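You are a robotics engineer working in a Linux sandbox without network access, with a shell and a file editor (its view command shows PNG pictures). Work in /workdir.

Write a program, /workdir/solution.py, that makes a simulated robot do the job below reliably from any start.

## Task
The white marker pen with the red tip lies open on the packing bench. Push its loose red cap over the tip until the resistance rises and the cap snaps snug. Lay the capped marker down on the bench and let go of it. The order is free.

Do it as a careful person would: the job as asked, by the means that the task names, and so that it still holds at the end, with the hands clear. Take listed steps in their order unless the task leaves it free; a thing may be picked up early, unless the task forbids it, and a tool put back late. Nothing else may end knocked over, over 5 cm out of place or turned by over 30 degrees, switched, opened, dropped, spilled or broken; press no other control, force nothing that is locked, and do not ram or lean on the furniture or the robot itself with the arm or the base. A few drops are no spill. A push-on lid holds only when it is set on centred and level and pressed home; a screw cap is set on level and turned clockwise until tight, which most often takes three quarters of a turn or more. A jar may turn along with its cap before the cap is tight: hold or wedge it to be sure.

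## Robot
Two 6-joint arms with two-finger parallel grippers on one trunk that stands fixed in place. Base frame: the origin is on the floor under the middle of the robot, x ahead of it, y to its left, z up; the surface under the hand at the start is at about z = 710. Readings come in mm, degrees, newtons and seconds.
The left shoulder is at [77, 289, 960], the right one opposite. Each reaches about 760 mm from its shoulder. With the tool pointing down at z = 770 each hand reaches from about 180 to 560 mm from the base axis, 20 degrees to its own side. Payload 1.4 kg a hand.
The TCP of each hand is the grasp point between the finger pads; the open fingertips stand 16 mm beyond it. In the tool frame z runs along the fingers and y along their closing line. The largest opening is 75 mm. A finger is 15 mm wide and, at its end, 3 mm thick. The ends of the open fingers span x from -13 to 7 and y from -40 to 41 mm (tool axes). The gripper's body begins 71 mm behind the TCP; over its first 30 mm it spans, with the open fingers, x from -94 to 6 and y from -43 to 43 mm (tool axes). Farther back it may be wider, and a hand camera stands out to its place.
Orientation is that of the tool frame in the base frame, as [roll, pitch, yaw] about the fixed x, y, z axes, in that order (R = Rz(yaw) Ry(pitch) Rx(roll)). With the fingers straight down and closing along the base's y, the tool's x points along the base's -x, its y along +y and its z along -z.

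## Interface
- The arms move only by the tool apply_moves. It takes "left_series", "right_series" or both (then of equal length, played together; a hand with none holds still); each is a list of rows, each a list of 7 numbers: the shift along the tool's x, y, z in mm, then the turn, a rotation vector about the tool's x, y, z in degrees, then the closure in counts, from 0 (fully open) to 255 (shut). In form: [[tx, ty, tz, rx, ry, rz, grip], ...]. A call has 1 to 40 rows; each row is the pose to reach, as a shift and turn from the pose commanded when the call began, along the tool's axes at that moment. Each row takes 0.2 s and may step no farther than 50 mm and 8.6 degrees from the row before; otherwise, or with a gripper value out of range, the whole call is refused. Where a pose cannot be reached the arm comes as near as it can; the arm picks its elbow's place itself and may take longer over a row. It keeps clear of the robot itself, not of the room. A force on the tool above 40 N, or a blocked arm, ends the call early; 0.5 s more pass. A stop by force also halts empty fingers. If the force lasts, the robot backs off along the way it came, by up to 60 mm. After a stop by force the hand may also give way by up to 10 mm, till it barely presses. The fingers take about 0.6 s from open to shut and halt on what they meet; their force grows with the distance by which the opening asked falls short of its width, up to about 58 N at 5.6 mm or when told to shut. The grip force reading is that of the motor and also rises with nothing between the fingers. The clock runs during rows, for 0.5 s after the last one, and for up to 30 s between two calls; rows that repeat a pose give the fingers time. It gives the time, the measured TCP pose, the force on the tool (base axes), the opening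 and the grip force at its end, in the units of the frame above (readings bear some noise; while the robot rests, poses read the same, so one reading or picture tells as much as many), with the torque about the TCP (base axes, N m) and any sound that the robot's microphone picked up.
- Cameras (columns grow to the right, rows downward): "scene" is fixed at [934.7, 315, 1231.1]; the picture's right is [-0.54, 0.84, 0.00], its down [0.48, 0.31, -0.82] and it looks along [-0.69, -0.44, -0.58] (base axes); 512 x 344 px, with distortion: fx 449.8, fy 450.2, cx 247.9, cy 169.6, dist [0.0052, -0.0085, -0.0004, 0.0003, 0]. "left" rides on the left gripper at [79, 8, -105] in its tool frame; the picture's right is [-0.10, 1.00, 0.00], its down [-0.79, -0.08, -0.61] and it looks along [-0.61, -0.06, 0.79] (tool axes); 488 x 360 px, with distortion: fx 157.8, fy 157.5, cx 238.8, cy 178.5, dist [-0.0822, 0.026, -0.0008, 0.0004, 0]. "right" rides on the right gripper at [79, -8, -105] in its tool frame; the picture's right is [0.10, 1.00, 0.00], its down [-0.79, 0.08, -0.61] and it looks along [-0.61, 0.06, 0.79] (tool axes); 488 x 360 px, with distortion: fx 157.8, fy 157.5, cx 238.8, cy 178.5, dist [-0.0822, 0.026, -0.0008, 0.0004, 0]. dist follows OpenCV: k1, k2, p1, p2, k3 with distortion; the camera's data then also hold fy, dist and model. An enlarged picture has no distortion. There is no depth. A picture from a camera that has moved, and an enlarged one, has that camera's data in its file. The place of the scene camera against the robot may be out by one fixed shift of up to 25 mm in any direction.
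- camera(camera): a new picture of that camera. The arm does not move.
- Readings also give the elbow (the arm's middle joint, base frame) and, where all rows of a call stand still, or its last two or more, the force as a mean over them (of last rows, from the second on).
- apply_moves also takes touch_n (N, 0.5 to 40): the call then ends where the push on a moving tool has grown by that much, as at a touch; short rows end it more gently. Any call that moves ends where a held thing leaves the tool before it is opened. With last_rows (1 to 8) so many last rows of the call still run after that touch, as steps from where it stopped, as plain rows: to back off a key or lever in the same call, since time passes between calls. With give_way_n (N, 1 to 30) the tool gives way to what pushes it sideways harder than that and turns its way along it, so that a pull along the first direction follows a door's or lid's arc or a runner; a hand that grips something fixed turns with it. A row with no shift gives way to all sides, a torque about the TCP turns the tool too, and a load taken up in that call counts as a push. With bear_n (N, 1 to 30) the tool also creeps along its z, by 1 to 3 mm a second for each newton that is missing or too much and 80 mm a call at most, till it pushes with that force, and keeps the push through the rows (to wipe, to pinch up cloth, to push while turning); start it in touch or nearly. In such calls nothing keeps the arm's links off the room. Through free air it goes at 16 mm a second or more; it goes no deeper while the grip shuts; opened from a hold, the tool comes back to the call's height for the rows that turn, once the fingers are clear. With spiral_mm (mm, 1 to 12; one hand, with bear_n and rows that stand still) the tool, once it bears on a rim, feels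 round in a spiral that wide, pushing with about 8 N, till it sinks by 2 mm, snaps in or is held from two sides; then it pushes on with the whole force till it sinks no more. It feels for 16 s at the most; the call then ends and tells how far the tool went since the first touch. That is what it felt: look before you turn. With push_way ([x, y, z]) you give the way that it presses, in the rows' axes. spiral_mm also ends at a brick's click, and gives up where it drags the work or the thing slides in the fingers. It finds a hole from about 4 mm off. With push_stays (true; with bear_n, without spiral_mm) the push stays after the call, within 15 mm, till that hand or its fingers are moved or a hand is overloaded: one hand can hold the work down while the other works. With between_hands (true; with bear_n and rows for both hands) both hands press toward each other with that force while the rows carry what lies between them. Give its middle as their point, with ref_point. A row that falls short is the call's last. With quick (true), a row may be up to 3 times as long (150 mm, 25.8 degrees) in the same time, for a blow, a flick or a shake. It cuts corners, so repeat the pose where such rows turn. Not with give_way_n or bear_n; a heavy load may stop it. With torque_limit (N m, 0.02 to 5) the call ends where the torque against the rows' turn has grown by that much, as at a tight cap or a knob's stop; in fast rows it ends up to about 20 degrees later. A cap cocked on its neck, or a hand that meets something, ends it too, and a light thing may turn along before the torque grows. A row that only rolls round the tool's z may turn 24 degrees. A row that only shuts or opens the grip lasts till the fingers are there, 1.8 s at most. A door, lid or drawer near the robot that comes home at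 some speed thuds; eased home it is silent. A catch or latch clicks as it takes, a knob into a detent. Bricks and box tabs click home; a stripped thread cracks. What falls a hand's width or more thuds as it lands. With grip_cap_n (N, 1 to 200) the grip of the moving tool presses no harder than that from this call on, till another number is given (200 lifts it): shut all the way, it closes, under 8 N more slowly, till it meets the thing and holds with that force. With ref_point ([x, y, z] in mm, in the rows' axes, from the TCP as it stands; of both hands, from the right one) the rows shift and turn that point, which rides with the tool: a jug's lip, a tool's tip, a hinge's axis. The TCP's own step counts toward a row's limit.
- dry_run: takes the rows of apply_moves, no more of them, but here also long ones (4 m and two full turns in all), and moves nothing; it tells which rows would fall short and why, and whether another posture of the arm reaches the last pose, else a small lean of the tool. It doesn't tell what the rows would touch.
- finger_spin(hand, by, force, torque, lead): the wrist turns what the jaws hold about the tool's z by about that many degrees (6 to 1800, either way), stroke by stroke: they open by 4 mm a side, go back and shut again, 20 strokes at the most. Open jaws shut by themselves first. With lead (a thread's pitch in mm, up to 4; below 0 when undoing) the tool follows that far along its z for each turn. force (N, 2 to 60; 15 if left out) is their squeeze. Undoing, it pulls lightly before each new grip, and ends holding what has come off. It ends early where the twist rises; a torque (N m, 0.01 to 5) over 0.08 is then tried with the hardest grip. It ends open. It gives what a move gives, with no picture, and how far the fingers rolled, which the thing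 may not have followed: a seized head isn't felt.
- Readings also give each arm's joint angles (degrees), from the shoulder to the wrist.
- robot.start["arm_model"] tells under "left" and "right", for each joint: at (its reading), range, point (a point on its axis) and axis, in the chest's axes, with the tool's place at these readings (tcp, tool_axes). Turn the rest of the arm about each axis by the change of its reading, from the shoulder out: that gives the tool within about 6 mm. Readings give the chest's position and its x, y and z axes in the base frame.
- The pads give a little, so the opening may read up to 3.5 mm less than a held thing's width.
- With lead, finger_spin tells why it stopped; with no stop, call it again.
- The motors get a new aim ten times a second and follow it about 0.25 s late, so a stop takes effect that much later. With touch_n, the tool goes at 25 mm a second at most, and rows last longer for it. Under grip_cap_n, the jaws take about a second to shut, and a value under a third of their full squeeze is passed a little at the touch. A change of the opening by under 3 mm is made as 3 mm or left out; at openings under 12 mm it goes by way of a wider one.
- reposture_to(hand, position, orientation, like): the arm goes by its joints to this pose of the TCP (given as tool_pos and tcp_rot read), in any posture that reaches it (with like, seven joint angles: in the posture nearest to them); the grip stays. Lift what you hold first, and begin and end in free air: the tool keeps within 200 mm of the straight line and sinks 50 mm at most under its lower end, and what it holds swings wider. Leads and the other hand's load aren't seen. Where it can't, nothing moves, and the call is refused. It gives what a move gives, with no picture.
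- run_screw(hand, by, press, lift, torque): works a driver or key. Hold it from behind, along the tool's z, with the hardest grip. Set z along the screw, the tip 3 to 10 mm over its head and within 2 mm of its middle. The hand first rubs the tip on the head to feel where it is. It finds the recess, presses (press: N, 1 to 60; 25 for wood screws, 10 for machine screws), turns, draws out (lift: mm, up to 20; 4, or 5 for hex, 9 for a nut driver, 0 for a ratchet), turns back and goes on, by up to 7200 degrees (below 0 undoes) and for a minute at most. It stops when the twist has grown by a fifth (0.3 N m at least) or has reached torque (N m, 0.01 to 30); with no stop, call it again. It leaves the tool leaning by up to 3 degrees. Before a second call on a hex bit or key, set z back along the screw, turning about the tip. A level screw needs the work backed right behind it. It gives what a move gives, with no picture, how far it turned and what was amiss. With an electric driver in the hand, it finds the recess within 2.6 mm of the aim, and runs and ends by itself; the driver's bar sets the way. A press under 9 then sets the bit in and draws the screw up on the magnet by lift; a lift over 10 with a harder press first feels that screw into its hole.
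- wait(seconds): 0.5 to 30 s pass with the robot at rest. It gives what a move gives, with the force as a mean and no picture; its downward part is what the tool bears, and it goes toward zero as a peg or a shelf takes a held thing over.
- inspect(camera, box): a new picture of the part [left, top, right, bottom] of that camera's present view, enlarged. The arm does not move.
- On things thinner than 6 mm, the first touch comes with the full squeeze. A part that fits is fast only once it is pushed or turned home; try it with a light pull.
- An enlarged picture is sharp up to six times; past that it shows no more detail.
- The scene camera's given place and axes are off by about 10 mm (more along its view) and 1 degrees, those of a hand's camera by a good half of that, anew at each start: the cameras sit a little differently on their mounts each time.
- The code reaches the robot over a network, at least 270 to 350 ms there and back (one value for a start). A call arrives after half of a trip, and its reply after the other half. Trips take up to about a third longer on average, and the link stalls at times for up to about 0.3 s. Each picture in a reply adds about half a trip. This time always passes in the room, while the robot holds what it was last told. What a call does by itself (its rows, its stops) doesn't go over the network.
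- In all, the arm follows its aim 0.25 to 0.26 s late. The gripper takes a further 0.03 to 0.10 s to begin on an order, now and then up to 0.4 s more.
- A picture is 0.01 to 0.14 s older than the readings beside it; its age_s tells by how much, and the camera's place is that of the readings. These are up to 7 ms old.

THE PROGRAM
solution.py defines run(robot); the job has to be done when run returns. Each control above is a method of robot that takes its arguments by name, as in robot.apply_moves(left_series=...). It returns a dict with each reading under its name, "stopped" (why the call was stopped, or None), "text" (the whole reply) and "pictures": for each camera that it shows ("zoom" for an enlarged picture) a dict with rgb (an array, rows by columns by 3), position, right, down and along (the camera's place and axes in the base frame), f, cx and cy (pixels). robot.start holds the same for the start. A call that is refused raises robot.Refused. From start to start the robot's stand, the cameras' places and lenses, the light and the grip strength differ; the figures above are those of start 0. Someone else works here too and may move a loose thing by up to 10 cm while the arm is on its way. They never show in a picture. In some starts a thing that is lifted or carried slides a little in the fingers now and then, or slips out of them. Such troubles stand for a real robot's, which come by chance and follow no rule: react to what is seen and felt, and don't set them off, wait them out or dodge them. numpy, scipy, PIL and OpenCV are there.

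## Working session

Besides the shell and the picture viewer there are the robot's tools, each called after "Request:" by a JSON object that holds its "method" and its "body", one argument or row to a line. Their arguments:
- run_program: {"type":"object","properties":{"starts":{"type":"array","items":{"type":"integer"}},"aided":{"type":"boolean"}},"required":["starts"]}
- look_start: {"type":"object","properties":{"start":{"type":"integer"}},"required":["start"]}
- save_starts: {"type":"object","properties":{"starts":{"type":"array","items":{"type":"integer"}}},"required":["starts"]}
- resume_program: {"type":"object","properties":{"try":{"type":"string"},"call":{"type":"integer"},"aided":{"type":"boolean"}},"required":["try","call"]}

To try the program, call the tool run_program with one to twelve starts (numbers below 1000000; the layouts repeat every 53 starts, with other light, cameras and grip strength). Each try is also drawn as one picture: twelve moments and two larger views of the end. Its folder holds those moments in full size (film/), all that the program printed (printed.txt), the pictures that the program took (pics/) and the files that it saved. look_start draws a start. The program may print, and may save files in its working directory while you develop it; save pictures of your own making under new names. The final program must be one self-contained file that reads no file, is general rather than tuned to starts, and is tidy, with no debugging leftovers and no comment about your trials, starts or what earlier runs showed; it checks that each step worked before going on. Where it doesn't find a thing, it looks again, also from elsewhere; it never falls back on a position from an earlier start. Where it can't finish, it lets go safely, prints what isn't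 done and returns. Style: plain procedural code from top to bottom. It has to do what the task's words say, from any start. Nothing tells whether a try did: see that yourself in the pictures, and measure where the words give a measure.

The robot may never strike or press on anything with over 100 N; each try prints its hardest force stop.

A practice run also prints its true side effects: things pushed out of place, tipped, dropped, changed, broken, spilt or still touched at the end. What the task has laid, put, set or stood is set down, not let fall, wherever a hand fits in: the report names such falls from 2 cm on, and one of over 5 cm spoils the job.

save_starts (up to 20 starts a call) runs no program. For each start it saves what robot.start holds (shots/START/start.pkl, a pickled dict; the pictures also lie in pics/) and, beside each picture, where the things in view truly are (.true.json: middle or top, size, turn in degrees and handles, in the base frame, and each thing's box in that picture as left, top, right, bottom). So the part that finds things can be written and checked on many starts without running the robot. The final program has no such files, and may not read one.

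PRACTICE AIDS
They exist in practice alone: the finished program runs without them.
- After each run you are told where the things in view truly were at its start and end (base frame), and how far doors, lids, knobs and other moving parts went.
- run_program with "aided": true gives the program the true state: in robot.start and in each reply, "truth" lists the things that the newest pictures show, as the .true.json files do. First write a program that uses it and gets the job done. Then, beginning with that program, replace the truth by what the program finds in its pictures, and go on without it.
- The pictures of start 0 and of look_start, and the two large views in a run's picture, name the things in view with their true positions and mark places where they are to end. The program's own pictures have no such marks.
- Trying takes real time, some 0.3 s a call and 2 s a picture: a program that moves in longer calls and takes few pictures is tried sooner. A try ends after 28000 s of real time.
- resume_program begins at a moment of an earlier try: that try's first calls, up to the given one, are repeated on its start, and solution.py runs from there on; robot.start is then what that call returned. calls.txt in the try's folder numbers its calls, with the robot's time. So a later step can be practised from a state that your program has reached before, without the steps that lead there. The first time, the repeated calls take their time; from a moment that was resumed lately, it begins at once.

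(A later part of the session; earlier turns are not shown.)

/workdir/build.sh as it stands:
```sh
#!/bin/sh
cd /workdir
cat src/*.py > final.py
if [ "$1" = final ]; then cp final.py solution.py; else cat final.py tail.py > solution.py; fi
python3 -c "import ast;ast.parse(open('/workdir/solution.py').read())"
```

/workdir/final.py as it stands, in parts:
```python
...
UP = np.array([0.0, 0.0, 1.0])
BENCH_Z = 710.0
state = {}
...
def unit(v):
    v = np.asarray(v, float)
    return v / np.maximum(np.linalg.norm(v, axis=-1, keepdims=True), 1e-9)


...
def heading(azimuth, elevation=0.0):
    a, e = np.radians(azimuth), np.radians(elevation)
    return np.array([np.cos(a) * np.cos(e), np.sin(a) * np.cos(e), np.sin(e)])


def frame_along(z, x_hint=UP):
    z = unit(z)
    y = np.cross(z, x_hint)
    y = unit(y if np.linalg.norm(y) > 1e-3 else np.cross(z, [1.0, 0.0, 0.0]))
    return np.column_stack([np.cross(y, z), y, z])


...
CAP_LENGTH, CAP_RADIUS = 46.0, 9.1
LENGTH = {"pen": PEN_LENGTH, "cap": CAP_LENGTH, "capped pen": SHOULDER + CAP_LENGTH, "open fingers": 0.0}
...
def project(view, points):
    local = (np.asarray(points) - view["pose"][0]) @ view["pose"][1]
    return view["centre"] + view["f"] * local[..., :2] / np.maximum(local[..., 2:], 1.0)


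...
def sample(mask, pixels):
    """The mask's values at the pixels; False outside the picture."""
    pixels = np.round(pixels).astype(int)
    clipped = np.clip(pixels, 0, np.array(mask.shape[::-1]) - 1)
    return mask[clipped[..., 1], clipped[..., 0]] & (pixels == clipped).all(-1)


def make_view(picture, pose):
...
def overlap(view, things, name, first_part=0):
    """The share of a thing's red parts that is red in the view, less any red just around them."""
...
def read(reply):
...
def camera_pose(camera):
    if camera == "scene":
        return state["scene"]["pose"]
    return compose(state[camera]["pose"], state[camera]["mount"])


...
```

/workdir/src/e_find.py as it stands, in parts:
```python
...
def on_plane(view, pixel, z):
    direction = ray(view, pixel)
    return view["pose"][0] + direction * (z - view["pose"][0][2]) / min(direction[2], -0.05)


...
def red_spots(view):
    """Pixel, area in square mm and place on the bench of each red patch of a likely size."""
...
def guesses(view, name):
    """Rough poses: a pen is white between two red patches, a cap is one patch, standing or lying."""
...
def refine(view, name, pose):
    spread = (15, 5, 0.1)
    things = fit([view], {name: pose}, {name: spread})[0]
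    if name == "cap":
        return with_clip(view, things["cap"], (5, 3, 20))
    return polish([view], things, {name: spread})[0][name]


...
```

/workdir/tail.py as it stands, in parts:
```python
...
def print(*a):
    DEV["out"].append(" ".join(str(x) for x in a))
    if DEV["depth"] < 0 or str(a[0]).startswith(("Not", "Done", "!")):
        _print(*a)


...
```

```bash
cd /workdir && cat src/e_find.py src/f_pick.py
```

```text
# ---------------------------------------------------------------- finding things on the bench

SEARCH_AREA = np.array([[150.0, -450.0], [950.0, 450.0]])
FLIP = np.diag([1.0, -1.0, -1.0])


def on_plane(view, pixel, z):
    direction = ray(view, pixel)
    return view["pose"][0] + direction * (z - view["pose"][0][2]) / min(direction[2], -0.05)


def middle_of(name, pose):
    return along(pose, LENGTH[name] / 2)


def red_spots(view):
    """Pixel, area in square mm and place on the bench of each red patch of a likely size."""
    _, _, stats, centres = cv2.connectedComponentsWithStats(view["red"].astype(np.uint8))
    spots = []
    for pixel, count in zip(centres[1:], stats[1:, cv2.CC_STAT_AREA]):
        place = on_plane(view, pixel, BENCH_Z + PEN_RADIUS)
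        area = count * ((place - view["pose"][0]) @ view["pose"][1][:, 2] / view["f"]) ** 2
        if 25 < area < 2500 and (place[:2] > SEARCH_AREA[0]).all() and (place[:2] < SEARCH_AREA[1]).all():
            spots.append((pixel, area, place))
    return sorted(spots, key=lambda spot: -spot[1])[:30]


def guesses(view, name):
    """Rough poses: a pen is white between two red patches, a cap is one patch, standing or lying."""
    spots, poses = red_spots(view), []
    if name != "cap":
        white = cv2.dilate(view["white"].astype(np.uint8), np.ones((3, 3))) > 0
        for (a, _, butt), (b, _, tip) in itertools.permutations(spots, 2):
            span = np.linalg.norm(tip - butt)
            if 60 < span < 160 and sample(white, np.linspace(a, b, 24)[6:18]).mean() > 0.6:
                butt = view["pose"][0] + (butt - view["pose"][0]) * (97 if name == "pen" else 108) / span
                axis = unit(tip - on_plane(view, a, tip[2]))
                poses.append((butt - 3 * axis, frame_along(axis)))
    else:
        for pixel, area, place in spots:
            if area > 170:
                upright = on_plane(view, pixel, BENCH_Z + CAP_LENGTH / 2)
                axes = [(upright, -UP), (upright, UP)] + [(place, heading(a)) for a in range(0, 360, 20)]
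                poses += [(middle - CAP_LENGTH / 2 * axis, frame_along(axis)) for middle, axis in axes]
    return sorted(poses, key=lambda pose: -overlap(view, {name: pose}, name))


def refine(view, name, pose):
    spread = (15, 5, 0.1)
    things = fit([view], {name: pose}, {name: spread})[0]
    if name == "cap":
        return with_clip(view, things["cap"], (5, 3, 20))
    return polish([view], things, {name: spread})[0][name]


def convincing(view, things, name):
    if name == "cap":
        return overlap(view, things, name) > 0.65
    barrel = project(view, [along(things[name], z) for z in np.linspace(15, SHOULDER - 5, 20)])
    white = cv2.dilate(view["white"].astype(np.uint8), np.ones((9, 9))) > 0
    return overlap(view, things, name) > (0.55 if name == "pen" else 0.7) and sample(white, barrel).mean() > 0.4


def sight(robot, camera, name):
    """Searches one camera's whole view for a thing on the bench. Gives its pose or None."""
    wide, visited = wide_view(robot, camera), []
    for rough in guesses(wide, name):
        place = middle_of(name, rough)
        if len(visited) == 4 or any(np.linalg.norm(place - other) < 35 for other in visited):
            continue
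        visited.append(place)
        view = close_view(robot, camera, ends({name: rough}), 30)
        near = [pose for pose in guesses(view, name) if np.linalg.norm(middle_of(name, pose) - place) < 45]
        upright = [pose for pose in near if abs(pose[1][2, 2]) > 0.9][:2]
        lying = [pose for pose in near if abs(pose[1][2, 2]) < 0.9][:6]
        fitted = [refine(view, name, pose) for pose in upright + lying]
        fitted = [pose for pose in fitted if convincing(view, {name: pose}, name)
                  and abs(middle_of(name, pose)[2] - BENCH_Z - 15) < 70]
        if fitted:
            return max(fitted, key=lambda pose: support(view, {name: pose}))
    return None


def track(robot, camera, name, pose):
    """Measures a thing again close to where it is expected. Gives its pose or None."""
    view = close_view(robot, camera, ends({name: pose}), 22)
    spreads = {name: (8, 3, 10)}
    tries = [fit([view], things, spreads, 20.0)[0] for things in ({name: pose}, slide_onto_red(view, {name: pose}, [name]))]
    things = polish([view], max(tries, key=lambda things: support(view, things)), spreads)[0]
    return things[name] if convincing(view, things, name) else None


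# ---------------------------------------------------------------- picking up and putting down

HOLDER = {"pen": "left", "capped pen": "left", "cap": "right"}
SIDE = {"left": 1, "right": -1}
SQUEEZE = {"pen": 200, "capped pen": 200, "cap": 40}
GRIP_AT = {"pen": 48.0, "capped pen": 55.0, "cap": 14.0}
HOME = np.array([25.0, 50.0, 90.0, 0.0, 90.0, 0.0])
OPENING = 54.0


def posture(hand, pose):
    return solve_joints(hand, [pose], HOME, 40)[0][0]


def above(pose, rise):
    return pose[0] + rise * UP, pose[1]


def park(robot, hand):
    """Takes the hand aside; it stays low over the bench if it holds something."""
    x, y, z = (400, 130, 70) if state[hand]["holds"] else (300, 270, 220)
    q = posture(hand, (np.array([x, y * SIDE[hand], BENCH_Z + z]), tool_rotation(-20 * SIDE[hand], 20)))
    return np.abs(q - state[hand]["q"]).max() < 4 or travel(robot, hand, q, 35 if state[hand]["holds"] else 70)


def stands(pose):
    return bool(abs(pose[1][2, 2]) > 0.7)


def grasps(name, pose):
    """Tool poses that would grip the thing, each with a cost."""
    axis, options = pose[1][:, 2], []
    if stands(pose):
        level = turn(turn_onto(UP * np.sign(axis[2]), axis))
        point = middle_of(name, pose) + 9 * level @ UP
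        for azimuth, lean in itertools.product(range(-40, 121, 10), (15, 22, 30, 38)):
            rotation = level @ tool_rotation(azimuth, lean)
            on_clip = abs(rotation[:, 1] @ pose[1][:, 0])
            cost = ((lean - 22) / 8) ** 2 + ((azimuth - 35) / 40) ** 2 + 6 * max(0, on_clip - 0.5)
            options.append(((point - rotation @ [-3, 0, 0], rotation), cost))
        return options
    level = turn(turn_onto(unit(axis * [1, 1, 0]), axis))
    forwards = np.degrees(np.arctan2(axis[1], axis[0]))
    for skew, lean, roll in itertools.product(range(-40, 41, 5), (46, 38, 30), (-12, -6, 0, 6, 12)):
        rotation = level @ tool_rotation(forwards + skew, lean, roll)
        sink = PEN_RADIUS - OPENING / 2 * abs(np.sin(np.radians(roll))) * 0.7
        point = along(pose, GRIP_AT[name]) - sink * level @ UP
        cost = (skew / 15) ** 2 + (roll / 6) ** 2 + ((lean - 46) / 8) ** 2
        options.append(((point - rotation @ [5.5, 0, 16], rotation), cost))
    return options


def best_grasp(hand, name, pose, like=None):
    """The best reachable grasp, close to an earlier choice if one is given; None if there is none."""
    poses, costs = zip(*grasps(name, pose))
    q, miss = solve_joints(hand, poses, HOME, 40)
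    margin = joint_margin(hand, q)
    costs = np.array(costs) + (np.maximum(0, 42 - margin) / 9) ** 2 + 1e4 * ((miss > 1) | (margin < 8))
    if like is not None:
        costs += [(np.linalg.norm(turn_of(rotation @ like[1].T)) / 5) ** 2 for _, rotation in poses]
    return poses[costs.argmin()] if costs.min() < 1e4 else None


def find(robot, name):
    """Looks for a thing with every camera, then again with a free hand over other parts of the bench."""
    for camera in ("scene", *HANDS):
        pose = sight(robot, camera, name)
        if pose is not None:
            return pose
    hand = HOLDER[name]
    for x, y in ((400, 60), (520, 60), (300, 0), (300, 270)):
        travel(robot, hand, posture(hand, (np.array([x, y * SIDE[hand], BENCH_Z + 200]), tool_rotation(0, 25))))
        for camera in (hand, "scene"):
            pose = sight(robot, camera, name)
            if pose is not None:
                return pose
    return None


def gripping(hand):
    """Whether the fingers are shut on something as thick as the marker; if not, the hand holds nothing."""
    if not 13 < state[hand]["width"] < 23:
        state[hand]["holds"] = {}
    return 13 < state[hand]["width"] < 23


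def approach(robot, hand, name, pose):
    """Comes down on the thing, measuring it on the way. Gives its last pose and the grasp, or None."""
    for _ in range(4):
        grasp = best_grasp(hand, name, pose)
        if grasp is None:
            return None
        state[hand]["grip"] = closure(OPENING)
        travel(robot, hand, posture(hand, above((along(grasp, -40), grasp[1]), 65)), 60)
        expected, pose = pose, sight(robot, hand, name)
        if pose is None:
            return None
        if np.linalg.norm((middle_of(name, pose) - middle_of(name, expected))[:2]) < 55:
            break
    grasp = best_grasp(hand, name, pose)
    for rise in (55, 25) + (0,) * stands(pose):
        if grasp is None or not reach(robot, hand, above(grasp, rise), 4.0, 2):
            return None
        pose = track(robot, hand, name, pose)
        if pose is None:
            return None
        grasp = best_grasp(hand, name, pose, grasp)
    return (pose, grasp) if grasp is not None and reach(robot, hand, grasp, 2.5, 2, 8) else None


def pick_up(robot, name):
    hand = HOLDER[name]
    arm = state[hand]
    pose = find(robot, name)
    found = approach(robot, hand, name, pose) if pose is not None else None
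    if found is None:
        return False
    pose, grasp = found
    set_grip(robot, hand, 0, SQUEEZE[name], 8)
    if not gripping(hand):
        release(robot, hand)
        return False
    position, rotation = compose(inverse(arm["pose"]), pose)
    axis = unit(rotation[:, 2] * [1, 0, 1])
    between_fingers = (position + GRIP_AT[name] * rotation[:, 2]) * [1, 0, 1]
    arm["holds"] = {name: (between_fingers - GRIP_AT[name] * axis, frame_along(axis, rotation[:, 0]))}
    arm["picked at"] = arm["pose"]
    reach(robot, hand, above(arm["pose"], 30), 10)
    return gripping(hand)


def release(robot, hand):
    """Opens the fingers and lifts the hand clear."""
    set_grip(robot, hand, 42, rows=5)
    state[hand]["holds"] = {}
    return reach(robot, hand, above(state[hand]["pose"], 70), 20)


def put_back(robot, hand):
    """Sets down what the hand holds where it was picked up. Tells whether it was held to the end."""
    spot = state[hand]["picked at"]
    travel(robot, hand, posture(hand, above(spot, 22)), 20)
    if gripping(hand):
        reach(robot, hand, above(spot, 1), 3.0, 3, 5)
    was_held = gripping(hand)
    release(robot, hand)
    return was_held
```

```bash
cd /workdir && cat src/g_join.py src/h_run.py tail.py dev.py tc.sh tj.sh ov.py
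```

```text
# ---------------------------------------------------------------- putting the cap on

def held(name):
    arm = state[HOLDER[name]]
    return compose(arm["pose"], arm["holds"][name])


def both_held():
    return all([gripping(hand) for hand in HANDS])


def joint_torques(hand, q, point, direction):
    """Torques (N m) with which the joints push at the point with 1 N."""
    tcp, _, jacobian, _ = forward(hand, q)
    wrench = np.c_[np.tile(direction, (len(tcp), 1)), np.cross(point - tcp, direction)]
    return np.einsum("nij,ni->nj", jacobian, wrench) / 1000


def join_postures(name, point, direction):
    """Joint angles, and their costs, that hold the thing's joining end at the point, rolled in every way."""
    hand = HOLDER[name]
    to_tool = inverse(state[hand]["holds"][name])
    origin = point - direction * (SHOULDER if name == "pen" else CAP_LENGTH)
    poses = [compose((origin, frame_along(direction) @ turn([0, 0, roll])), to_tool) for roll in range(0, 360, 12)]
    q, miss = solve_joints(hand, poses, HOME, 30)
    margin, clearance = joint_margin(hand, q), height(hand, q)
    lever = np.linalg.norm(joint_torques(hand, q, point, direction)[:, 3:], axis=1)
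    cost = (lever / 0.1) ** 2 + 1e4 * (miss > 1)
    if name == "cap":
        drawn_back = solve_joints(hand, [(p - 100 * direction, r) for p, r in poses], HOME, 30)[0]
        margin = np.minimum(margin, joint_margin(hand, drawn_back) + 10)
        clearance = np.minimum(clearance, height(hand, drawn_back) + 10)
        camera_side = unit(np.cross(direction, [rotation[:, 0] for _, rotation in poses]))
        scene_side = unit(np.cross(direction, state["scene"]["pose"][0] - point))
        cost += 1 - np.array([rotation[2, 0] for _, rotation in poses]) + (camera_side @ scene_side) ** 4
    return q, cost + (np.maximum(0, 40 - margin) / 12) ** 2 + (np.maximum(0, 40 - clearance) / 10) ** 2


def plan_join():
    """Joint angles of both arms with the cap home: clear of everything and with little load on the wrists."""
    best = 1e4, None
    for x, rise, azimuth, elevation in itertools.product((410, 470), (70, 100), (-110, -90, -70, -50), (-15, 0, 15)):
        point, axis = np.array([x, 20, BENCH_Z + rise]), heading(azimuth, elevation)
        (q_left, left_cost), (q_right, right_cost) = join_postures("pen", point, axis), join_postures("cap", point, -axis)
        crowding = np.maximum(0, 25 - room_between(q_left, q_right, False)) / 4
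        cost = left_cost[:, None] + right_cost + crowding ** 2 + rise / 40
        i, j = np.unravel_index(cost.argmin(), cost.shape)
        if cost[i, j] < best[0]:
            best = cost[i, j], {"left": q_left[i], "right": q_right[j]}
    return best[1]


def backed_off(q, gap):
    """Joint angles of the right arm with the cap drawn back along its axis."""
    position, rotation = pose_at("right", q)
    axis = rotation @ state["right"]["holds"]["cap"][1][:, 2]
    return solve_joints("right", [(position - gap * axis, rotation)], q)[0][0]


def expected_pair():
    """Pen and cap by the readings, in the frame in which the right hand's camera measures."""
    return {"pen": compose(state["between hands"], held("pen")), "cap": held("cap")}


def pair_views(robot, things, cameras, margin):
    front = [along(things["pen"], 55), along(things["pen"], PEN_LENGTH), *ends({"cap": things["cap"]})]
    return [close_view(robot, camera, front, margin * (1 + (camera == "scene"))) for camera in cameras]


def fit_pair(views, things, spreads, reach):
    """Fits pen and cap in all views; the scene camera is tried where it was and where the red puts it."""
    starts = [views]
    for names in (["cap"], ["pen", "cap"])[:2 * len(views) - 2]:
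        shift = slide_onto_red(views[1], things, names)["cap"][0] - things["cap"][0]
        starts.append([views[0], dict(views[1], pose=(views[1]["pose"][0] - shift, views[1]["pose"][1]))])
    fits = [fit(start, things, spreads, reach, 9)[::-1] for start in starts]
    return max((polish(*one, spreads) for one in fits), key=total_support)


def total_support(fitted):
    things, views = fitted
    return sum(support(view, things) for view in views)


def remember(things, views):
    if len(views) == 1:
        pen = expected_pair()["pen"]
        things["pen"] = pen[0] + along(things["pen"], 105) - along(pen, 105), pen[1]
    else:
        state["scene"]["pose"] = views[1]["pose"]
    state["views"] = views
    state["between hands"] = compose(things["pen"], inverse(held("pen")))
    state["right"]["holds"]["cap"] = compose(inverse(state["right"]["pose"]), things["cap"])
    return things


def search_pair(robot):
    """Finds the pen's tip in front of the cap, even if the pen has tilted in the fingers."""
    things = expected_pair()
    views = pair_views(robot, things, ("right", "scene"), 28)
    spreads, (position, rotation), fits = {"pen": (10, 4, 0.1), "cap": (2, 3, 15)}, state["left"]["pose"], []
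    for tilt in (0, -18, 18):
        start = dict(things, pen=nudge(things["pen"], np.r_[0, 0, 0, tilt * rotation[:, 1]], position))
        start = fit(views[:1], slide_onto_red(views[0], start, ["pen"]), dict(spreads, pen=(10, 1, 0.1)), 20.0)[0]
        fits.append(fit_pair(views, start, spreads, 16.0))
    things, views = max(fits, key=total_support)
    if overlap(views[0], things, "pen", 1) < 0.55 or overlap(views[0], things, "cap") < 0.5:
        return None
    scene_sees_both = overlap(views[1], things, "pen", 1) > 0.55 and overlap(views[1], things, "cap") > 0.25
    state["cameras"] = ("right", "scene")[:1 + scene_sees_both]
    return remember(things, views[:1 + scene_sees_both])


def measure_pair(robot):
    """Measures pen and cap close to where they are expected."""
    things = expected_pair()
    views = pair_views(robot, things, state["cameras"], 16)
    return remember(*fit_pair(views, things, {"pen": (3, 2, 0.1), "cap": (1.5, 1.5, 5)}, 10.0))


def closed_up(robot):
    """Whether the white barrel shows right at the cap's mouth, with no red neck between them."""
    cap = held("cap")
    view = close_view(robot, "right", ends({"cap": cap}), 16)
    cap = fit([view], {"cap": cap}, {"cap": (1.0, 1.0, 5)}, 4.0, 6)[0]["cap"]
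    axis = cap[1][:, 2]
    facing = unit(np.cross(np.cross(axis, view["pose"][0] - cap[0]), axis))
    pixels = project(view, [along(cap, CAP_LENGTH + z) + CAP_RADIUS * facing for z in np.linspace(1, 9, 17)])
    state["views"] = [view]
    print("  closed_up red", sample(view["red"], pixels).astype(int), "white", sample(view["white"], pixels).astype(int))
    return not sample(view["red"], pixels[:4]).all() and sample(view["white"], pixels).mean() > 0.3


def misfit(things):
    """Gap from the pen's shoulder to the cap's mouth, sideways miss at the tip, and angle between the two."""
    mouth = compose(inverse(things["pen"]), (along(things["cap"], CAP_LENGTH), things["cap"][1]))
    gap, axis = mouth[0][2] - SHOULDER, -mouth[1][:, 2]
    aside = mouth[0][:2] - axis[:2] * max(0.0, gap - (PEN_LENGTH - SHOULDER))
    return gap, np.linalg.norm(aside), np.linalg.norm(turn_onto(axis, UP))


def in_line(things, gap):
    """Pose of the right hand that puts the cap on the pen's axis at that gap."""
    rotation = turn(turn_onto(things["cap"][1][:, 2], -things["pen"][1][:, 2])) @ things["cap"][1]
    cap = along(things["pen"], SHOULDER + gap + CAP_LENGTH), rotation
    return compose(cap, inverse(state["right"]["holds"]["cap"]))


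def face_each_other(robot):
    """Brings pen and cap face to face, a little apart. Gives their measured poses or None."""
    plan = plan_join()
    if plan is None:
        return None
    travel(robot, "right", backed_off(plan["right"], 100), 35)
    if not both_held() or not travel(robot, "left", plan["left"], 30) or not both_held():
        return None
    move(robot, "right", [backed_off(plan["right"], 68)], 15)
    state["between hands"] = np.zeros(3), np.eye(3)
    return search_pair(robot) if both_held() else None


def thread_on(robot, things):
    """Steers the cap over the tip until only a short stretch of the neck is left. Gives the poses or None."""
    for _ in range(10):
        gap, aside, angle = misfit(things)
        if gap < 16 and aside < 3:
            return things
        if gap < 28:
            goal = 10 if aside < 3.5 else 45
        else:
            goal = 50 if gap > 58 or aside > 9 or angle > 6 else 20 if gap < 44 and aside < 2.3 and angle < 3.5 else 38
        if not reach(robot, "right", in_line(things, goal), 1.5, 2 if goal > 30 else 1, 8) or not both_held():
            return None
        things = measure_pair(robot)
        if goal > 30 and overlap(state["views"][0], things, "pen", 1) < 0.6:
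            things = search_pair(robot)
            if things is None:
                return None
    return None


def push_home(robot, things):
    """Presses the cap home and tries it with a light pull. Tells whether it holds.

    The joints are soft, so each is sent ahead by as much as the push will bend it back."""
    rest = {"left": state["left"]["q"], "right": joints_for("right", in_line(things, 0))}
    pushes = {"left": (along(held("pen"), SHOULDER), held("pen")[1][:, 2]),
              "right": (along(things["pen"], SHOULDER), -things["pen"][1][:, 2])}
    bend = {hand: np.degrees(joint_torques(hand, rest[hand], *pushes[hand])[0] / STIFFNESS) for hand in HANDS}

    def push(force, rows):
        paths = {hand: np.linspace(state[hand]["q"] + state[hand]["lead"], rest[hand] + force * bend[hand], rows + 1)
                 for hand in HANDS}
        went = play_rows(robot, {hand: np.vstack([path[1:], path[-1]]) for hand, path in paths.items()})
        strayed = max(np.linalg.norm(state[hand]["pose"][0] - pose_at(hand, rest[hand])[0]) for hand in HANDS)
        print("push", force, "strayed %.1f" % strayed, [state[h]["force"] for h in HANDS], both_held() and "gap %.1f" % misfit(expected_pair())[0])
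        return went and both_held() and strayed < 22

    for force in (7, 15, 22):
        if not push(force, 5):
            break
    fast = False
    if push(0, 10):
        gap = misfit(expected_pair())[0]
        fast = push(-5, 4) and misfit(expected_pair())[0] < gap + 8 and closed_up(robot)
    return push(0, 3) and fast


def join(robot):
    """Puts the cap on; the left hand then holds the capped pen and the right hand is clear."""
    things = face_each_other(robot)
    for _ in range(3):
        things = things and thread_on(robot, things)
        if things is None:
            break
        if push_home(robot, things):
            set_grip(robot, "right", 42, rows=5)
            state["right"]["holds"], state["left"]["holds"] = {}, {"capped pen": state["left"]["holds"]["pen"]}
            reach(robot, "right", (along(state["right"]["pose"], -60), state["right"]["pose"][1]), 20)
            return True
        things = measure_pair(robot) if both_held() else None
    if state["right"]["holds"]:
        move(robot, "right", [backed_off(state["right"]["q"], 60)], 10)
    return False


# ---------------------------------------------------------------- the job

def run(robot):
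    set_up(robot)
    for hand in HANDS:
        calibrate(robot, hand)
    capped = False
    for _ in range(7):
        if capped:
            park(robot, "right")
            laid = gripping("left") and put_back(robot, "left")
            park(robot, "left")
            if laid and find(robot, "capped pen") is not None:
                print("Done.")
                return
            print("Not laid")
            if not pick_up(robot, "capped pen"):
                break
        elif not gripping("right"):
            if gripping("left"):
                park(robot, "right")
                put_back(robot, "left")
            park(robot, "left")
            if not pick_up(robot, "cap"):
                print("! cap not picked")
                park(robot, "right")
        elif not gripping("left"):
            park(robot, "right")
            if gripping("right") and not pick_up(robot, "pen"):
                print("! pen not picked")
                park(robot, "left")
        else:
            capped = join(robot)
            if not capped:
                print("! not joined")
    print("Not done.")


# ================================================================ development only
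import pickle, time, traceback
np.set_printoptions(precision=1, suppress=True, linewidth=220)
DEV = {"log": [], "n": 0, "depth": 0, "t": 0.0, "views": [], "out": []}
_print = print


def print(*a):
    DEV["out"].append(" ".join(str(x) for x in a))
    if DEV["depth"] < 0 or str(a[0]).startswith(("Not", "Done", "!")):
        _print(*a)


def _draw(view, things):
    H, W = view["rgb"].shape[:2]
    im = (255 * (view["rgb"][:, :, ::-1] / 255.) ** (1 / 1.4)).astype(np.uint8).copy()
    px = np.stack(np.meshgrid(np.arange(W), np.arange(H)), -1).reshape(-1, 2).astype(float)
    if things:
        r, w = outline_distances(view, things, px)
        for d, col in ((r, (0, 255, 0)), (w, (255, 128, 0))):
            m = (d.reshape(H, W) < 0).astype(np.uint8)
            im[(m - cv2.erode(m, np.ones((3, 3), np.uint8))) > 0] = col
    return im


class _Logged:
    def __init__(self, robot):
        self._r = robot
        self.start = robot.start
        self.Refused = robot.Refused

    def __getattr__(self, name):
        def call(**kw):
            r = getattr(self._r, name)(**kw)
            DEV["n"] += 1
            DEV["log"].append((DEV["n"], name, kw, dict(r)))
            if "t" in r:
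                DEV["t"] = r["t"]
            if r.get("stopped"):
                print("! call", DEV["n"], "STOPPED", r["stopped"])
            if "sound" in r["text"].lower() or "click" in r["text"].lower() or "thud" in r["text"].lower():
                print("  call", DEV["n"], "SOUND", [l for l in r["text"].split("\n") if "ound" in l or "click" in l or "thud" in l], [k for k in r if "ound" in k or "hear" in k])
            for t in r.get("truth", []):
                if "marker" in t["name"]:
                    DEV[t["name"][-3:]] = t
            return r
        return call


def _fmt(x):
    if isinstance(x, tuple) and len(x) == 2 and getattr(x[1], "shape", 0) == (3, 3):
        z = x[1][:, 2]
        return "<%s az%.1f el%.1f>" % (x[0], np.degrees(np.arctan2(z[1], z[0])), np.degrees(np.arcsin(np.clip(z[2], -1, 1))))
    if isinstance(x, dict):
        return "{" + ", ".join("%s: %s" % (k, _fmt(v)) for k, v in x.items()) + "}"
    if isinstance(x, _Logged):
        return ""
    if isinstance(x, float):
        return "%.1f" % x
    if isinstance(x, (tuple, list)):
        return "(" + " ".join(_fmt(v) for v in x) + ")"
    return str(x)


def _trace(name, after=None):
    if name not in globals():
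        return
    f = globals()[name]

    def g(*a, **k):
        DEV["depth"] += 1
        first = len(DEV["views"])
        try:
            r = f(*a, **k)
        finally:
            DEV["depth"] -= 1
        extra = after(a, r, DEV["views"][first:]) if after else ""
        print("%s[%d t%.0f] %s %s -> %s %s" % ("  " * DEV["depth"], DEV["n"], DEV["t"], name,
              " ".join(_fmt(x) for x in a if isinstance(x, (str, int, float))), _fmt(r), extra))
        return r
    globals()[name] = g


_close_view = close_view


def close_view(robot, camera, points, margin):
    v = _close_view(robot, camera, points, margin)
    DEV["views"].append((DEV["n"], camera, v))
    return v


def _seen(a, r, views):
    if not views:
        return ""
    things = r if isinstance(r, dict) else None if r is None else {a[2]: r}
    if r is None and len(a) < 3:
        DEV.setdefault("draw", []).extend((n, c, v, None) for n, c, v in views)
        return ""
    DEV.setdefault("fits", []).append((views[0][0], views[0][1], things))
    n, camera, v = views[-1] if not isinstance(r, dict) else views[0]
    DEV.setdefault("draw", []).append((n, camera, v, things))
    if isinstance(r, dict) and len(state.get("views", ())) > 1:
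        DEV["draw"].append((n + 1, "scene", state["views"][1], things))
    s = ""
    if things:
        s = " ov " + " ".join("%.2f" % overlap(v, things, k) for k in things) + " sup %.0f/%d" % (support(v, things), len(v["edges"][0][0]))
        if len(things) == 2:
            s += " MISFIT " + _fmt(tuple(float(x) for x in misfit(things)))
    for k in ("pen", "cap"):
        if k in DEV:
            s += " | %s %s y%s t%s" % (k, DEV[k]["centre"], DEV[k]["yaw"], DEV[k]["tilt"])
    if "pen" in DEV and "cap" in DEV and things and len(things) == 2:
        s += " TRUEGAP %.1f" % (np.linalg.norm(np.array(DEV["pen"]["centre"]) - DEV["cap"]["centre"]) - 52.5)
    return s


def _arm(a, r, views):
    h = a[1]
    s = "q %s F %s w %.1f" % (state[h]["q"], state[h]["force"], state[h]["width"])
    if len(a) > 2 and isinstance(a[2], tuple):
        s += " err %s %s" % (state[h]["pose"][0] - a[2][0], turn_of(state[h]["pose"][1] @ a[2][1].T))
    return s


for _n in ("sight", "track", "measure_pair", "search_pair"):
    _trace(_n, _seen)
_trace("closed_up", lambda a, r, views: DEV.setdefault("draw", []).append((*views[0], None)) or "TRUEGAP %.1f" % (np.linalg.norm(np.array(DEV["pen"]["centre"]) - DEV["cap"]["centre"]) - 52.5 if "pen" in DEV else -99))
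for _n in ("reach", "travel", "set_grip"):
    _trace(_n, _arm)
for _n in ("calibrate", "pick_up", "plan_join", "join", "put_back", "let_go", "push_home", "thread_on", "rearrange"):
    _trace(_n)
_run = run


def run(robot):
    t = time.time()
    try:
        _run(_Logged(robot))
    except Exception:
        print("! " + traceback.format_exc())
    _print("calls", DEV["n"], "t", DEV["t"], "real %.0f" % (time.time() - t))
    open("trace.txt", "w").write("\n".join(DEV["out"]) + "\n")
    pickle.dump({"start": dict(robot.start), "log": DEV["log"], "draw": DEV.get("draw", []), "state": state}, open("log.pkl", "wb"))
import pickle, json, glob, os, time
exec(''.join(open(f).read() for f in sorted(glob.glob('/workdir/src/*.py'))))
np.set_printoptions(precision=2,suppress=True,linewidth=200)
def basepose(c):
    return np.array(c['position']), Rotation.from_matrix(np.array([c['right'],c['down'],c['along']]).T).as_matrix()
def draw(view,things,gain=1.4):
    H,W=view['rgb'].shape[:2]
    im=(255*(view['rgb'][:,:,::-1]/255.)**(1/gain)).astype(np.uint8).copy()
    px=np.stack(np.meshgrid(np.arange(W),np.arange(H)),-1).reshape(-1,2).astype(float)
    if things:
        r,w=outline_distances(view,things,px)
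        for d,col in ((r,(0,255,0)),(w,(255,128,0))):
            m=(d.reshape(H,W)<0).astype(np.uint8)
            im[(m-cv2.erode(m,np.ones((3,3),np.uint8)))>0]=col
    for pts,_ in view['edges']:
        for p in pts: im[int(round(p[1])),int(round(p[0]))]=(255,0,255)
    return im
def sheet(ims,out='m.png',cols=3,scale=1):
    o=[]
    for a in ims:
        c=np.zeros((360,512,3),np.uint8); c[:a.shape[0],:a.shape[1]]=a[:360,:512]; o.append(c)
    while len(o)%cols: o.append(np.zeros_like(o[0]))
    m=np.vstack([np.hstack(o[i:i+cols]) for i in range(0,len(o),cols)])
    if scale!=1: m=cv2.resize(m,None,fx=scale,fy=scale,interpolation=cv2.INTER_AREA if scale<1 else cv2.INTER_NEAREST)
    cv2.imwrite('/workdir/'+out,m)
#!/bin/sh
# compact trace: tc.sh dir from to
awk -v a=$2 -v b=$3 '{ if (match($0,/\[[0-9]+ t/)) n=substr($0,RSTART+1,RLENGTH-3)+0; if (n>=a && n<=b) print }' $1/trace.txt | sed -e 's/array//g' -e 's/  */ /g' -e 's/pen: <\[[^]]*\]/pen/' -e 's/cap: <\[[^]]*\]/cap/' -e 's/| pen \[[^]]*\] y[-0-9.]*/| pen/' -e 's/| cap \[[^]]*\] y[-0-9.]*/cap/' -e 's/measure_pair ->//' -e 's/-> True//' -e 's/\[ /[/g' | cut -c1-${4:-190}
#!/bin/sh
# compact join trace
sed -n '/plan_join/,$p' $1/trace.txt | grep -v '^force' | sed -e 's/array//g' -e 's/  */ /g' -e 's/pen: <\[[^]]*\]/pen/' -e 's/cap: <\[[^]]*\]/cap/' -e 's/| pen \[[^]]*\] y[-0-9.]*/| pen/' -e 's/| cap \[[^]]*\] y[-0-9.]*/cap/' -e 's/measure_pair ->//' -e 's/-> True//'
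# python3 ov.py rundir [first last] : overlays of the fits
import sys
exec(open('/workdir/dev.py').read())
L=pickle.load(open(sys.argv[1]+'/log.pkl','rb'))
lo,hi=(int(sys.argv[2]),int(sys.argv[3])) if len(sys.argv)>3 else (0,9999)
cols=int(sys.argv[4]) if len(sys.argv)>4 else 4
ims=[]
for n,cam,v,things in L['draw']:
    if lo<=n<=hi:
        im=draw(dict(v,edges=[]),things); cv2.putText(im,'%d %s'%(n,cam),(5,20),0,.7,(0,255,255),2); ims.append(im)
sheet(ims,cols=cols,scale=min(1,3/cols))
```

```bash
cd /workdir && ls runs | tail -8; ls runs/011_start5; ./tc.sh runs/011_start5 10 34; python3 - <<'E'
import pickle
L=pickle.load(open('/workdir/runs/011_start5/log.pkl','rb'))
for n,name,kw,r in L['log'][14:34]:
    print(n,name,{k:(v if not k.endswith('series') else len(v)) for k,v in kw.items()}, list(r.get('pictures',{})))
E
```

```text
010_start3
010_start4
010_start5
010_start6
011_start4
011_start5
011_start7
011_start8
calls.txt
film
film.png
log.pkl
pics
printed.txt
solution.py
trace.txt
 [10 t18] track right cap -> <[443.9 25.7 752.3] az-148.0 el-86.7> ov 0.96 sup 216/246 | pen t90 cap t0
 [11 t21] reach right 4.0 2  q [40.7 54.8 73.9 32.8 93.6 9.8] F [0.7 1.3 1.6] w 53.8 err [0.3 -0.2 2.1] [-0.1 -0.2 0.2]
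 [12 t21] track right cap -> <[444.8 26.6 752.8] az-147.0 el-86.3> ov 0.96 sup 209/244 | pen t90 cap t0
 [13 t24] reach right 4.0 2  q [40.5 58.5 73. 30.4 93.2 10.3] F [-3.5 -3.3 2.5] w 53.8 err [1.2 0.1 0.6] [0.4 0.1 -0.3]
 [14 t24] track right cap -> <[445.7 27.7 753.2] az-146.5 el-85.6> ov 0.94 sup 181/245 | pen t90 cap t0
 [15 t26] reach right 2.5 2 8  q [40.8 59.4 71.4 32.2 93.8 9.8] F [-4.4 -4.2 0.9] w 53.8 err [-0.9 -1.1 -1.4] [-0.5 -0. 0.3]
 [16 t30] set_grip right 0 40 8 -> None q [40.8 59.6 70.8 32.6 93.9 9.6] F [-1.4 -2.1 1.2] w 17.2
 [17 t32] reach right 10  q [40.8 57.1 69.4 36.8 93.8 9.6] F [0.9 0.4 -2.3] w 17.2 err [0.2 0.2 -4.2] [-0.1 0.2 0. ]
[17 t32] pick_up cap  
[18 t35] travel right 35  q [26.9 29.5 115.4 15.2 92. 6.3] F [2.9 2. -1.9] w 17.2
 [20 t35] sight scene pen -> <[603.8 55.5 721.6] az-89.4 el0.6> ov 0.95 sup 142/163 | pen t90 cap t3
 [21 t42] travel left 60  q [18.8 59.6 59.1 30.4 53.3 -52.5] F [-6.1 1.9 0.6] w 53.8
 [22 t42] sight left pen -> None 
[22 t42] pick_up pen -> False 
! pen not picked
[23 t49] travel left 70  q [6.4 -14.8 128.6 46.1 85.3 -12.5] F [2.6 -1. 0. ] w 53.8
 [25 t49] sight scene pen -> <[603.2 55.2 721.1] az-89.4 el0.7> ov 0.94 sup 142/163 | pen t90 cap t3
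 [26 t56] travel left 60  q [18.7 59.1 60.6 29.3 53.1 -52.3] F [-5.6 1.5 0.2] w 53.8
 [27 t56] sight left pen -> None 
[27 t56] pick_up pen -> False 
! pen not picked
[28 t62] travel left 70  q [6.1 -15. 128.6 46.1 85.3 -13.1] F [2.6 -0.8 1.5] w 53.8
 [30 t62] sight scene pen -> <[603.4 55.3 721.2] az-89.4 el0.7> ov 0.94 sup 143/163 | pen t90 cap t3
 [31 t70] travel left 60  q [18.9 59.6 59.3 29.9 52.9 -52.2] F [-6.7 2. 0.5] w 53.8
 [32 t70] sight left pen -> None 
[32 t70] pick_up pen -> False 
! pen not picked
[33 t76] travel left 70  q [6.3 -15. 128.7 46.3 85.5 -12.9] F [1.7 -0.4 0.7] w 53.8
15 apply_moves {'right_series': 3} []
16 apply_moves {'right_series': 8, 'grip_cap_n': 40} []
17 apply_moves {'right_series': 5} []
18 apply_moves {'right_series': 12} []
19 camera {'camera': 'scene'} ['scene']
20 inspect {'camera': 'scene', 'box': [149, 235, 234, 292]} ['zoom']
21 apply_moves {'left_series': 24} []
22 camera {'camera': 'left'} ['left']
23 apply_moves {'left_series': 24} []
24 camera {'camera': 'scene'} ['scene']
25 inspect {'camera': 'scene', 'box': [149, 235, 234, 292]} ['zoom']
26 apply_moves {'left_series': 24} []
27 camera {'camera': 'left'} ['left']
28 apply_moves {'left_series': 24} []
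29 camera {'camera': 'scene'} ['scene']
30 inspect {'camera': 'scene', 'box': [149, 235, 234, 292]} ['zoom']
31 apply_moves {'left_series': 24} []
32 camera {'camera': 'left'} ['left']
33 apply_moves {'left_series': 24} []
34 camera {'camera': 'scene'} ['scene']
```

```bash
cd /workdir && cat > t9.py <<'E'
exec(open('/workdir/dev.py').read())
L=pickle.load(open('/workdir/runs/011_start5/log.pkl','rb'))
state.update(L['state'])
ims=[]
for n,name,kw,r in L['log']:
    if n==21: read(r)
    if n==22:
        v=make_view(r['pictures']['left'],camera_pose('left'))
        print(state['left']['pose'], camera_pose('left'))
        for s in red_spots(v): print(s)
        print(guesses(v,'pen'))
        a=v['rgb'][:,:,::-1].copy()
        b=np.zeros_like(a); b[v['red']]=(0,0,255); b[v['white']]=(255,255,255)
        m=np.hstack([a,b]); cv2.imwrite('m.png',cv2.resize(m,None,fx=1.6,fy=1.6,interpolation=cv2.INTER_NEAREST))
E
python3 t9.py
```

```text
(array([591.8,  43.5, 819.3]), array([[-0.06,  0.98,  0.2 ],
       [ 0.69,  0.18, -0.7 ],
       [-0.72,  0.1 , -0.69]])) (array([571.47, 183.2 , 833.71]), array([[ 0.98, -0.15,  0.13],
       [ 0.11, -0.13, -0.98],
       [ 0.17,  0.98, -0.11]]))
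(array([123.52, 183.63]), np.float64(2127.745836026927), array([ 237.16, -425.86,  719.2 ]))
(array([232.53,  78.3 ]), np.float64(284.7506148402437), array([600.88,  42.94, 719.2 ]))
[]
```

View /workdir/m.png

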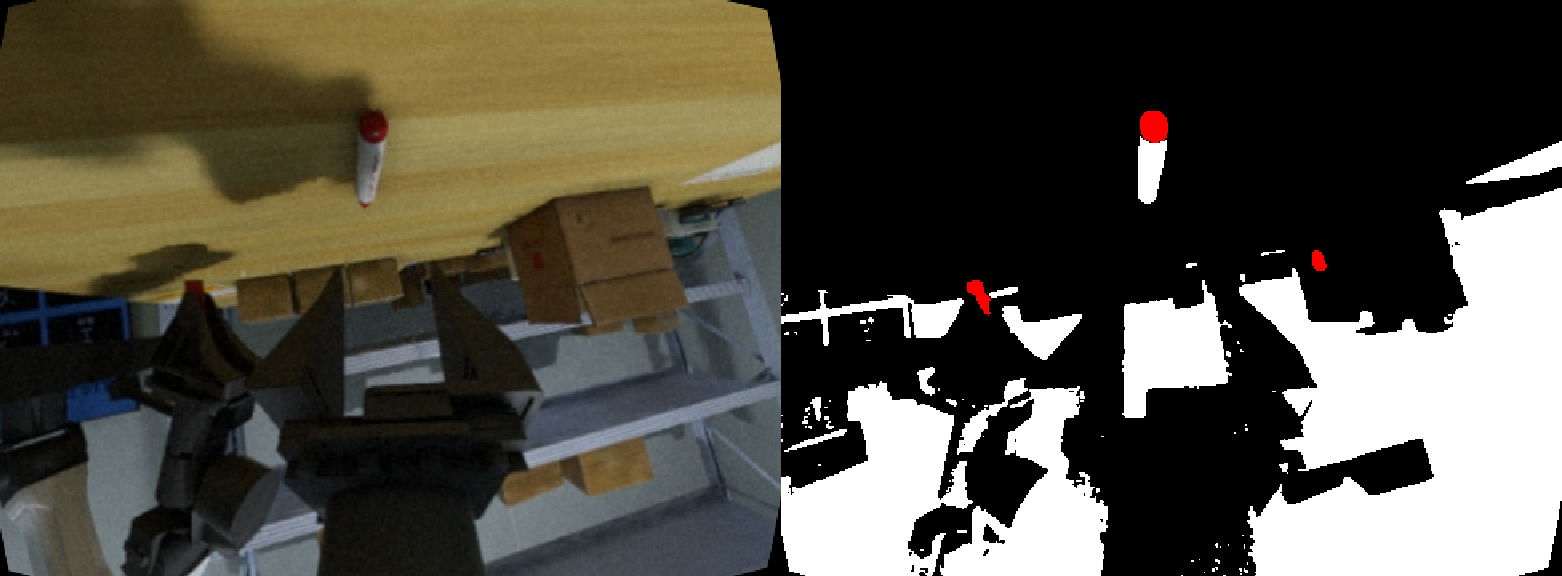

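```bash
cd /workdir && cat t5.py && python3 - <<'E'
import re
s=open('src/e_find.py').read()
old=s[s.index('def guesses(view, name):'):s.index('def refine(')]
new='''def streak(view, place):
    """The direction in which a white barrel leads away from a place on the bench, or None."""
    ways = np.array([heading(azimuth) for azimuth in range(0, 360, 3)])
    axis = place + np.linspace(24, 78, 14)[:, None, None] * ways
    sideways = unit(np.cross(ways, view["pose"][0] - place))
    contrast = sum(sign * sample(view["white"], project(view, axis + offset * sideways)).mean(0)
                   for offset, sign in ((-16, -1), (-5, 1), (0, 1), (5, 1), (16, -1)))
    return ways[contrast.argmax()] if contrast.max() > 1.2 else None


def guesses(view, name):
    """Rough poses: a red patch is a cap, standing or lying, or either end of a pen."""
    poses = []
    for pixel, area, place in red_spots(view):
        way = streak(view, place)
        if name == "cap" and area > 170:
            upright = on_plane(view, pixel, BENCH_Z + CAP_LENGTH / 2)
            axes = [(upright, -UP), (upright, UP)] + [(place, heading(a)) for a in range(0, 360, 20)]
            poses += [(middle - CAP_LENGTH / 2 * axis, frame_along(axis)) for middle, axis in axes]
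        elif name != "cap" and way is not None:
            poses += [(place - 4 * way, frame_along(way)), (place + (LENGTH[name] - 20) * way, frame_along(-way))]
    return sorted(poses, key=lambda pose: -overlap(view, {name: pose}, name))


'''
open('src/e_find.py','w').write(s.replace(old,new))
E
```

```text
exec(open('dev.py').read())
# wide-view guesses on saved starts
for s in range(40):
    D=pickle.load(open(f'shots/{s}/start.pkl','rb'))
    class R: start=D
    set_up(R)
    tr={}
    for f in glob.glob(f'shots/{s}/pics/*.true.json'):
        J=json.load(open(f))
        for t in (J if isinstance(J,list) else J['things']):
            if t['name'].startswith('marker'): tr[t['name'][-3:]]=np.array(t['centre'])
    out=[]
    for cam in ('scene','left','right'):
        v=make_view(D['pictures'][cam],camera_pose(cam))
        for name in ('pen','cap'):
            t=time.time(); g=guesses(v,name); vis=[]
            for p in g:
                m=middle_of(name,p)
                if all(np.linalg.norm(m-o)>35 for o in vis): vis.append(m)
            d=[np.linalg.norm((m-tr[name])[:2]) for m in vis]
            k=[i for i,x in enumerate(d) if x<60]
            out.append('%s %s %s/%d %3s %.1fs'%(cam[0],name,k[0] if k else '-',len(d),'%.0f'%d[k[0]] if k else '',time.time()-t))
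    print(s,' | '.join(out))
```

```bash
cd /workdir && python3 t5.py | awk '{printf "%s ", $0; print ""}' | sed 's/ [0-9.]*s//g' | cut -c1-130 | head -40; python3 t9.py | tail -12
```

```text
0 pen 0/1  26 | cap 0/3  31 | l pen -/0     | l cap 0/2  23 | r pen 1/4  27 | r cap 0/3  21 
1 pen 0/1  14 | cap 0/2  15 | l pen -/2     | l cap 0/2  16 | r pen 0/3  29 | r cap 0/3   8 
2 pen 0/3   7 | cap 0/6   9 | l pen 1/3  10 | l cap 0/2  14 | r pen 0/4  48 | r cap 0/5  33 
3 pen 0/1  16 | cap 0/2  31 | l pen 0/2  40 | l cap -/1     | r pen -/3     | r cap 0/3   6 
4 pen 0/2  18 | cap 0/4  16 | l pen -/0     | l cap 0/1  18 | r pen 0/3  27 | r cap 0/4  11 
5 pen 0/1   1 | cap 0/2  21 | l pen 0/1   9 | l cap 0/1   3 | r pen 0/3  27 | r cap 0/4  22 
6 pen 0/1  14 | cap 0/4  14 | l pen 0/2  51 | l cap 0/5  34 | r pen 0/4   3 | r cap 0/5   6 
7 pen 0/2  30 | cap 0/3  30 | l pen 0/2  57 | l cap 0/1  25 | r pen 1/5  21 | r cap -/5     
8 pen 0/1   6 | cap 0/5   8 | l pen -/0     | l cap 0/2  27 | r pen 0/3   7 | r cap 0/5  10 
9 pen 0/1   9 | cap 0/3   6 | l pen -/1     | l cap 0/2  34 | r pen -/2     | r cap 0/4  36 
10 pen 0/2  15 | cap 0/5  17 | l pen 0/3   5 | l cap 0/2   7 | r pen -/3     | r cap -/5     
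11 pen 0/1  29 | cap 0/2  42 | l pen -/2     | l cap 0/2   6 | r pen -/1     | r cap 0/3  11 
12 pen 0/1  11 | cap 0/5  10 | l pen -/0     | l cap 0/1  11 | r pen 0/4  13 | r cap -/3     
13 pen 0/4  21 | cap 0/3  33 | l pen -/2     | l cap 0/3  22 | r pen 0/3   3 | r cap 0/5  16 
14 pen 0/1  24 | cap 0/5  27 | l pen -/1     | l cap 0/2  36 | r pen 1/4  21 | r cap 0/3  13 
15 pen 0/1  21 | cap 0/4  23 | l pen -/0     | l cap -/0     | r pen -/3     | r cap 0/3  40 
16 pen 0/1  26 | cap 0/5  26 | l pen 1/2  13 | l cap 0/3   7 | r pen 1/4  21 | r cap -/3     
17 pen 0/1   3 | cap 0/2   6 | l pen -/0     | l cap 0/1  24 | r pen 0/3  22 | r cap 0/3  18 
18 pen 0/2  19 | cap 0/3  24 | l pen -/2     | l cap 0/3  10 | r pen 0/3  25 | r cap 0/5  18 
19 pen 0/2   3 | cap 0/4   4 | l pen 1/3  17 | l cap 0/3  12 | r pen 0/3  21 | r cap 0/4   5 
20 pen 0/1  36 | cap 0/2  40 | l pen 0/1  19 | l cap 0/1  17 | r pen 0/2  16 | r cap 0/4   8 
21 pen 0/4   8 | cap 0/6  10 | l pen -/0     | l cap 0/2  28 | r pen 0/3  27 | r cap 0/4  16 
22 pen 0/2  28 | cap 0/3  42 | l pen -/0     | l cap 0/1  10 | r pen -/2     | r cap 0/3  59 
23 pen 0/1  22 | cap 0/4  18 | l pen -/0     | l cap 0/1  21 | r pen 0/2  53 | r cap 0/4  33 
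24 pen 0/2  25 | cap 0/3  30 | l pen -/0     | l cap -/1     | r pen 0/2  45 | r cap 2/4  52 
25 pen 0/1   7 | cap 0/2   9 | l pen -/0     | l cap 0/1  16 | r pen 0/4  14 | r cap 0/5  13 
26 pen 0/2  24 | cap 0/5  38 | l pen -/1     | l cap 0/2  18 | r pen -/1     | r cap 0/3  21 
27 pen 0/3  11 | cap 0/5  19 | l pen 1/2   8 | l cap 0/2   8 | r pen -/3     | r cap 0/3  15 
28 pen 0/1   7 | cap 0/2   6 | l pen -/0     | l cap 0/2  16 | r pen -/2     | r cap 0/2  47 
29 pen 0/2  13 | cap 0/3  37 | l pen -/0     | l cap 0/1  12 | r pen 0/4  24 | r cap 0/5  24 
30 pen 0/3  12 | cap 0/5  17 | l pen -/1     | l cap 0/2  22 | r pen 0/3  24 | r cap 0/4  17 
31 pen 0/2  25 | cap 0/2  29 | l pen 0/1  17 | l cap 0/1  11 | r pen -/2     | r cap 0/4   7 
32 pen 0/3  11 | cap 0/5  10 | l pen -/0     | l cap 0/2  17 | r pen -/2     | r cap 0/4   9 
33 pen 0/2  21 | cap 0/3  18 | l pen -/0     | l cap 0/1  14 | r pen -/3     | r cap 0/5  55 
34 pen 0/1  16 | cap 0/4  19 | l pen -/1     | l cap 0/2   6 | r pen 0/4  17 | r cap 0/3  17 
35 pen 0/3  23 | cap 0/5  25 | l pen -/0     | l cap 0/2  22 | r pen 0/4  15 | r cap 0/4  18 
36 pen 0/1   8 | cap 0/3   1 | l pen -/0     | l cap 0/1  17 | r pen 0/4  32 | r cap 0/5  28 
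37 pen 0/2  15 | cap 0/5  17 | l pen -/2     | l cap 0/3  25 | r pen 0/3   9 | r cap 0/3  18 
38 pen 0/1  60 | cap -/3     | l pen -/2     | l cap 0/2  10 | r pen 0/3  14 | r cap 0/5   5 
39 pen 0/2  14 | cap 0/5  16 | l pen -/0     | l cap 0/1  17 | r pen 0/3  50 | r cap 0/5  46 
       [ 0.17,  0.98, -0.11]]))
(array([123.52, 183.63]), np.float64(2127.745836026927), array([ 237.16, -425.86,  719.2 ]))
(array([232.53,  78.3 ]), np.float64(284.7506148402437), array([600.88,  42.94, 719.2 ]))
[(array([600.88,  46.94, 719.2 ]), array([[ 0., -1., -0.],
       [ 0.,  0., -1.],
       [ 1.,  0.,  0.]])), (array([600.88, -56.06, 719.2 ]), array([[ 0.,  1.,  0.],
       [ 0., -0.,  1.],
       [ 1.,  0., -0.]])), (array([ 335.62, -436.21,  719.2 ]), array([[ 0.  ,  0.1 , -0.99],
       [ 0.  ,  0.99,  0.1 ],
       [ 1.  , -0.  , -0.  ]])), (array([ 233.18, -425.44,  719.2 ]), array([[ 0.  , -0.1 ,  0.99],
       [ 0.  , -0.99, -0.1 ],
       [ 1.  ,  0.  ,  0.  ]]))]
```

```bash
cd /workdir && ./build.sh
```

```text
(no output)
```

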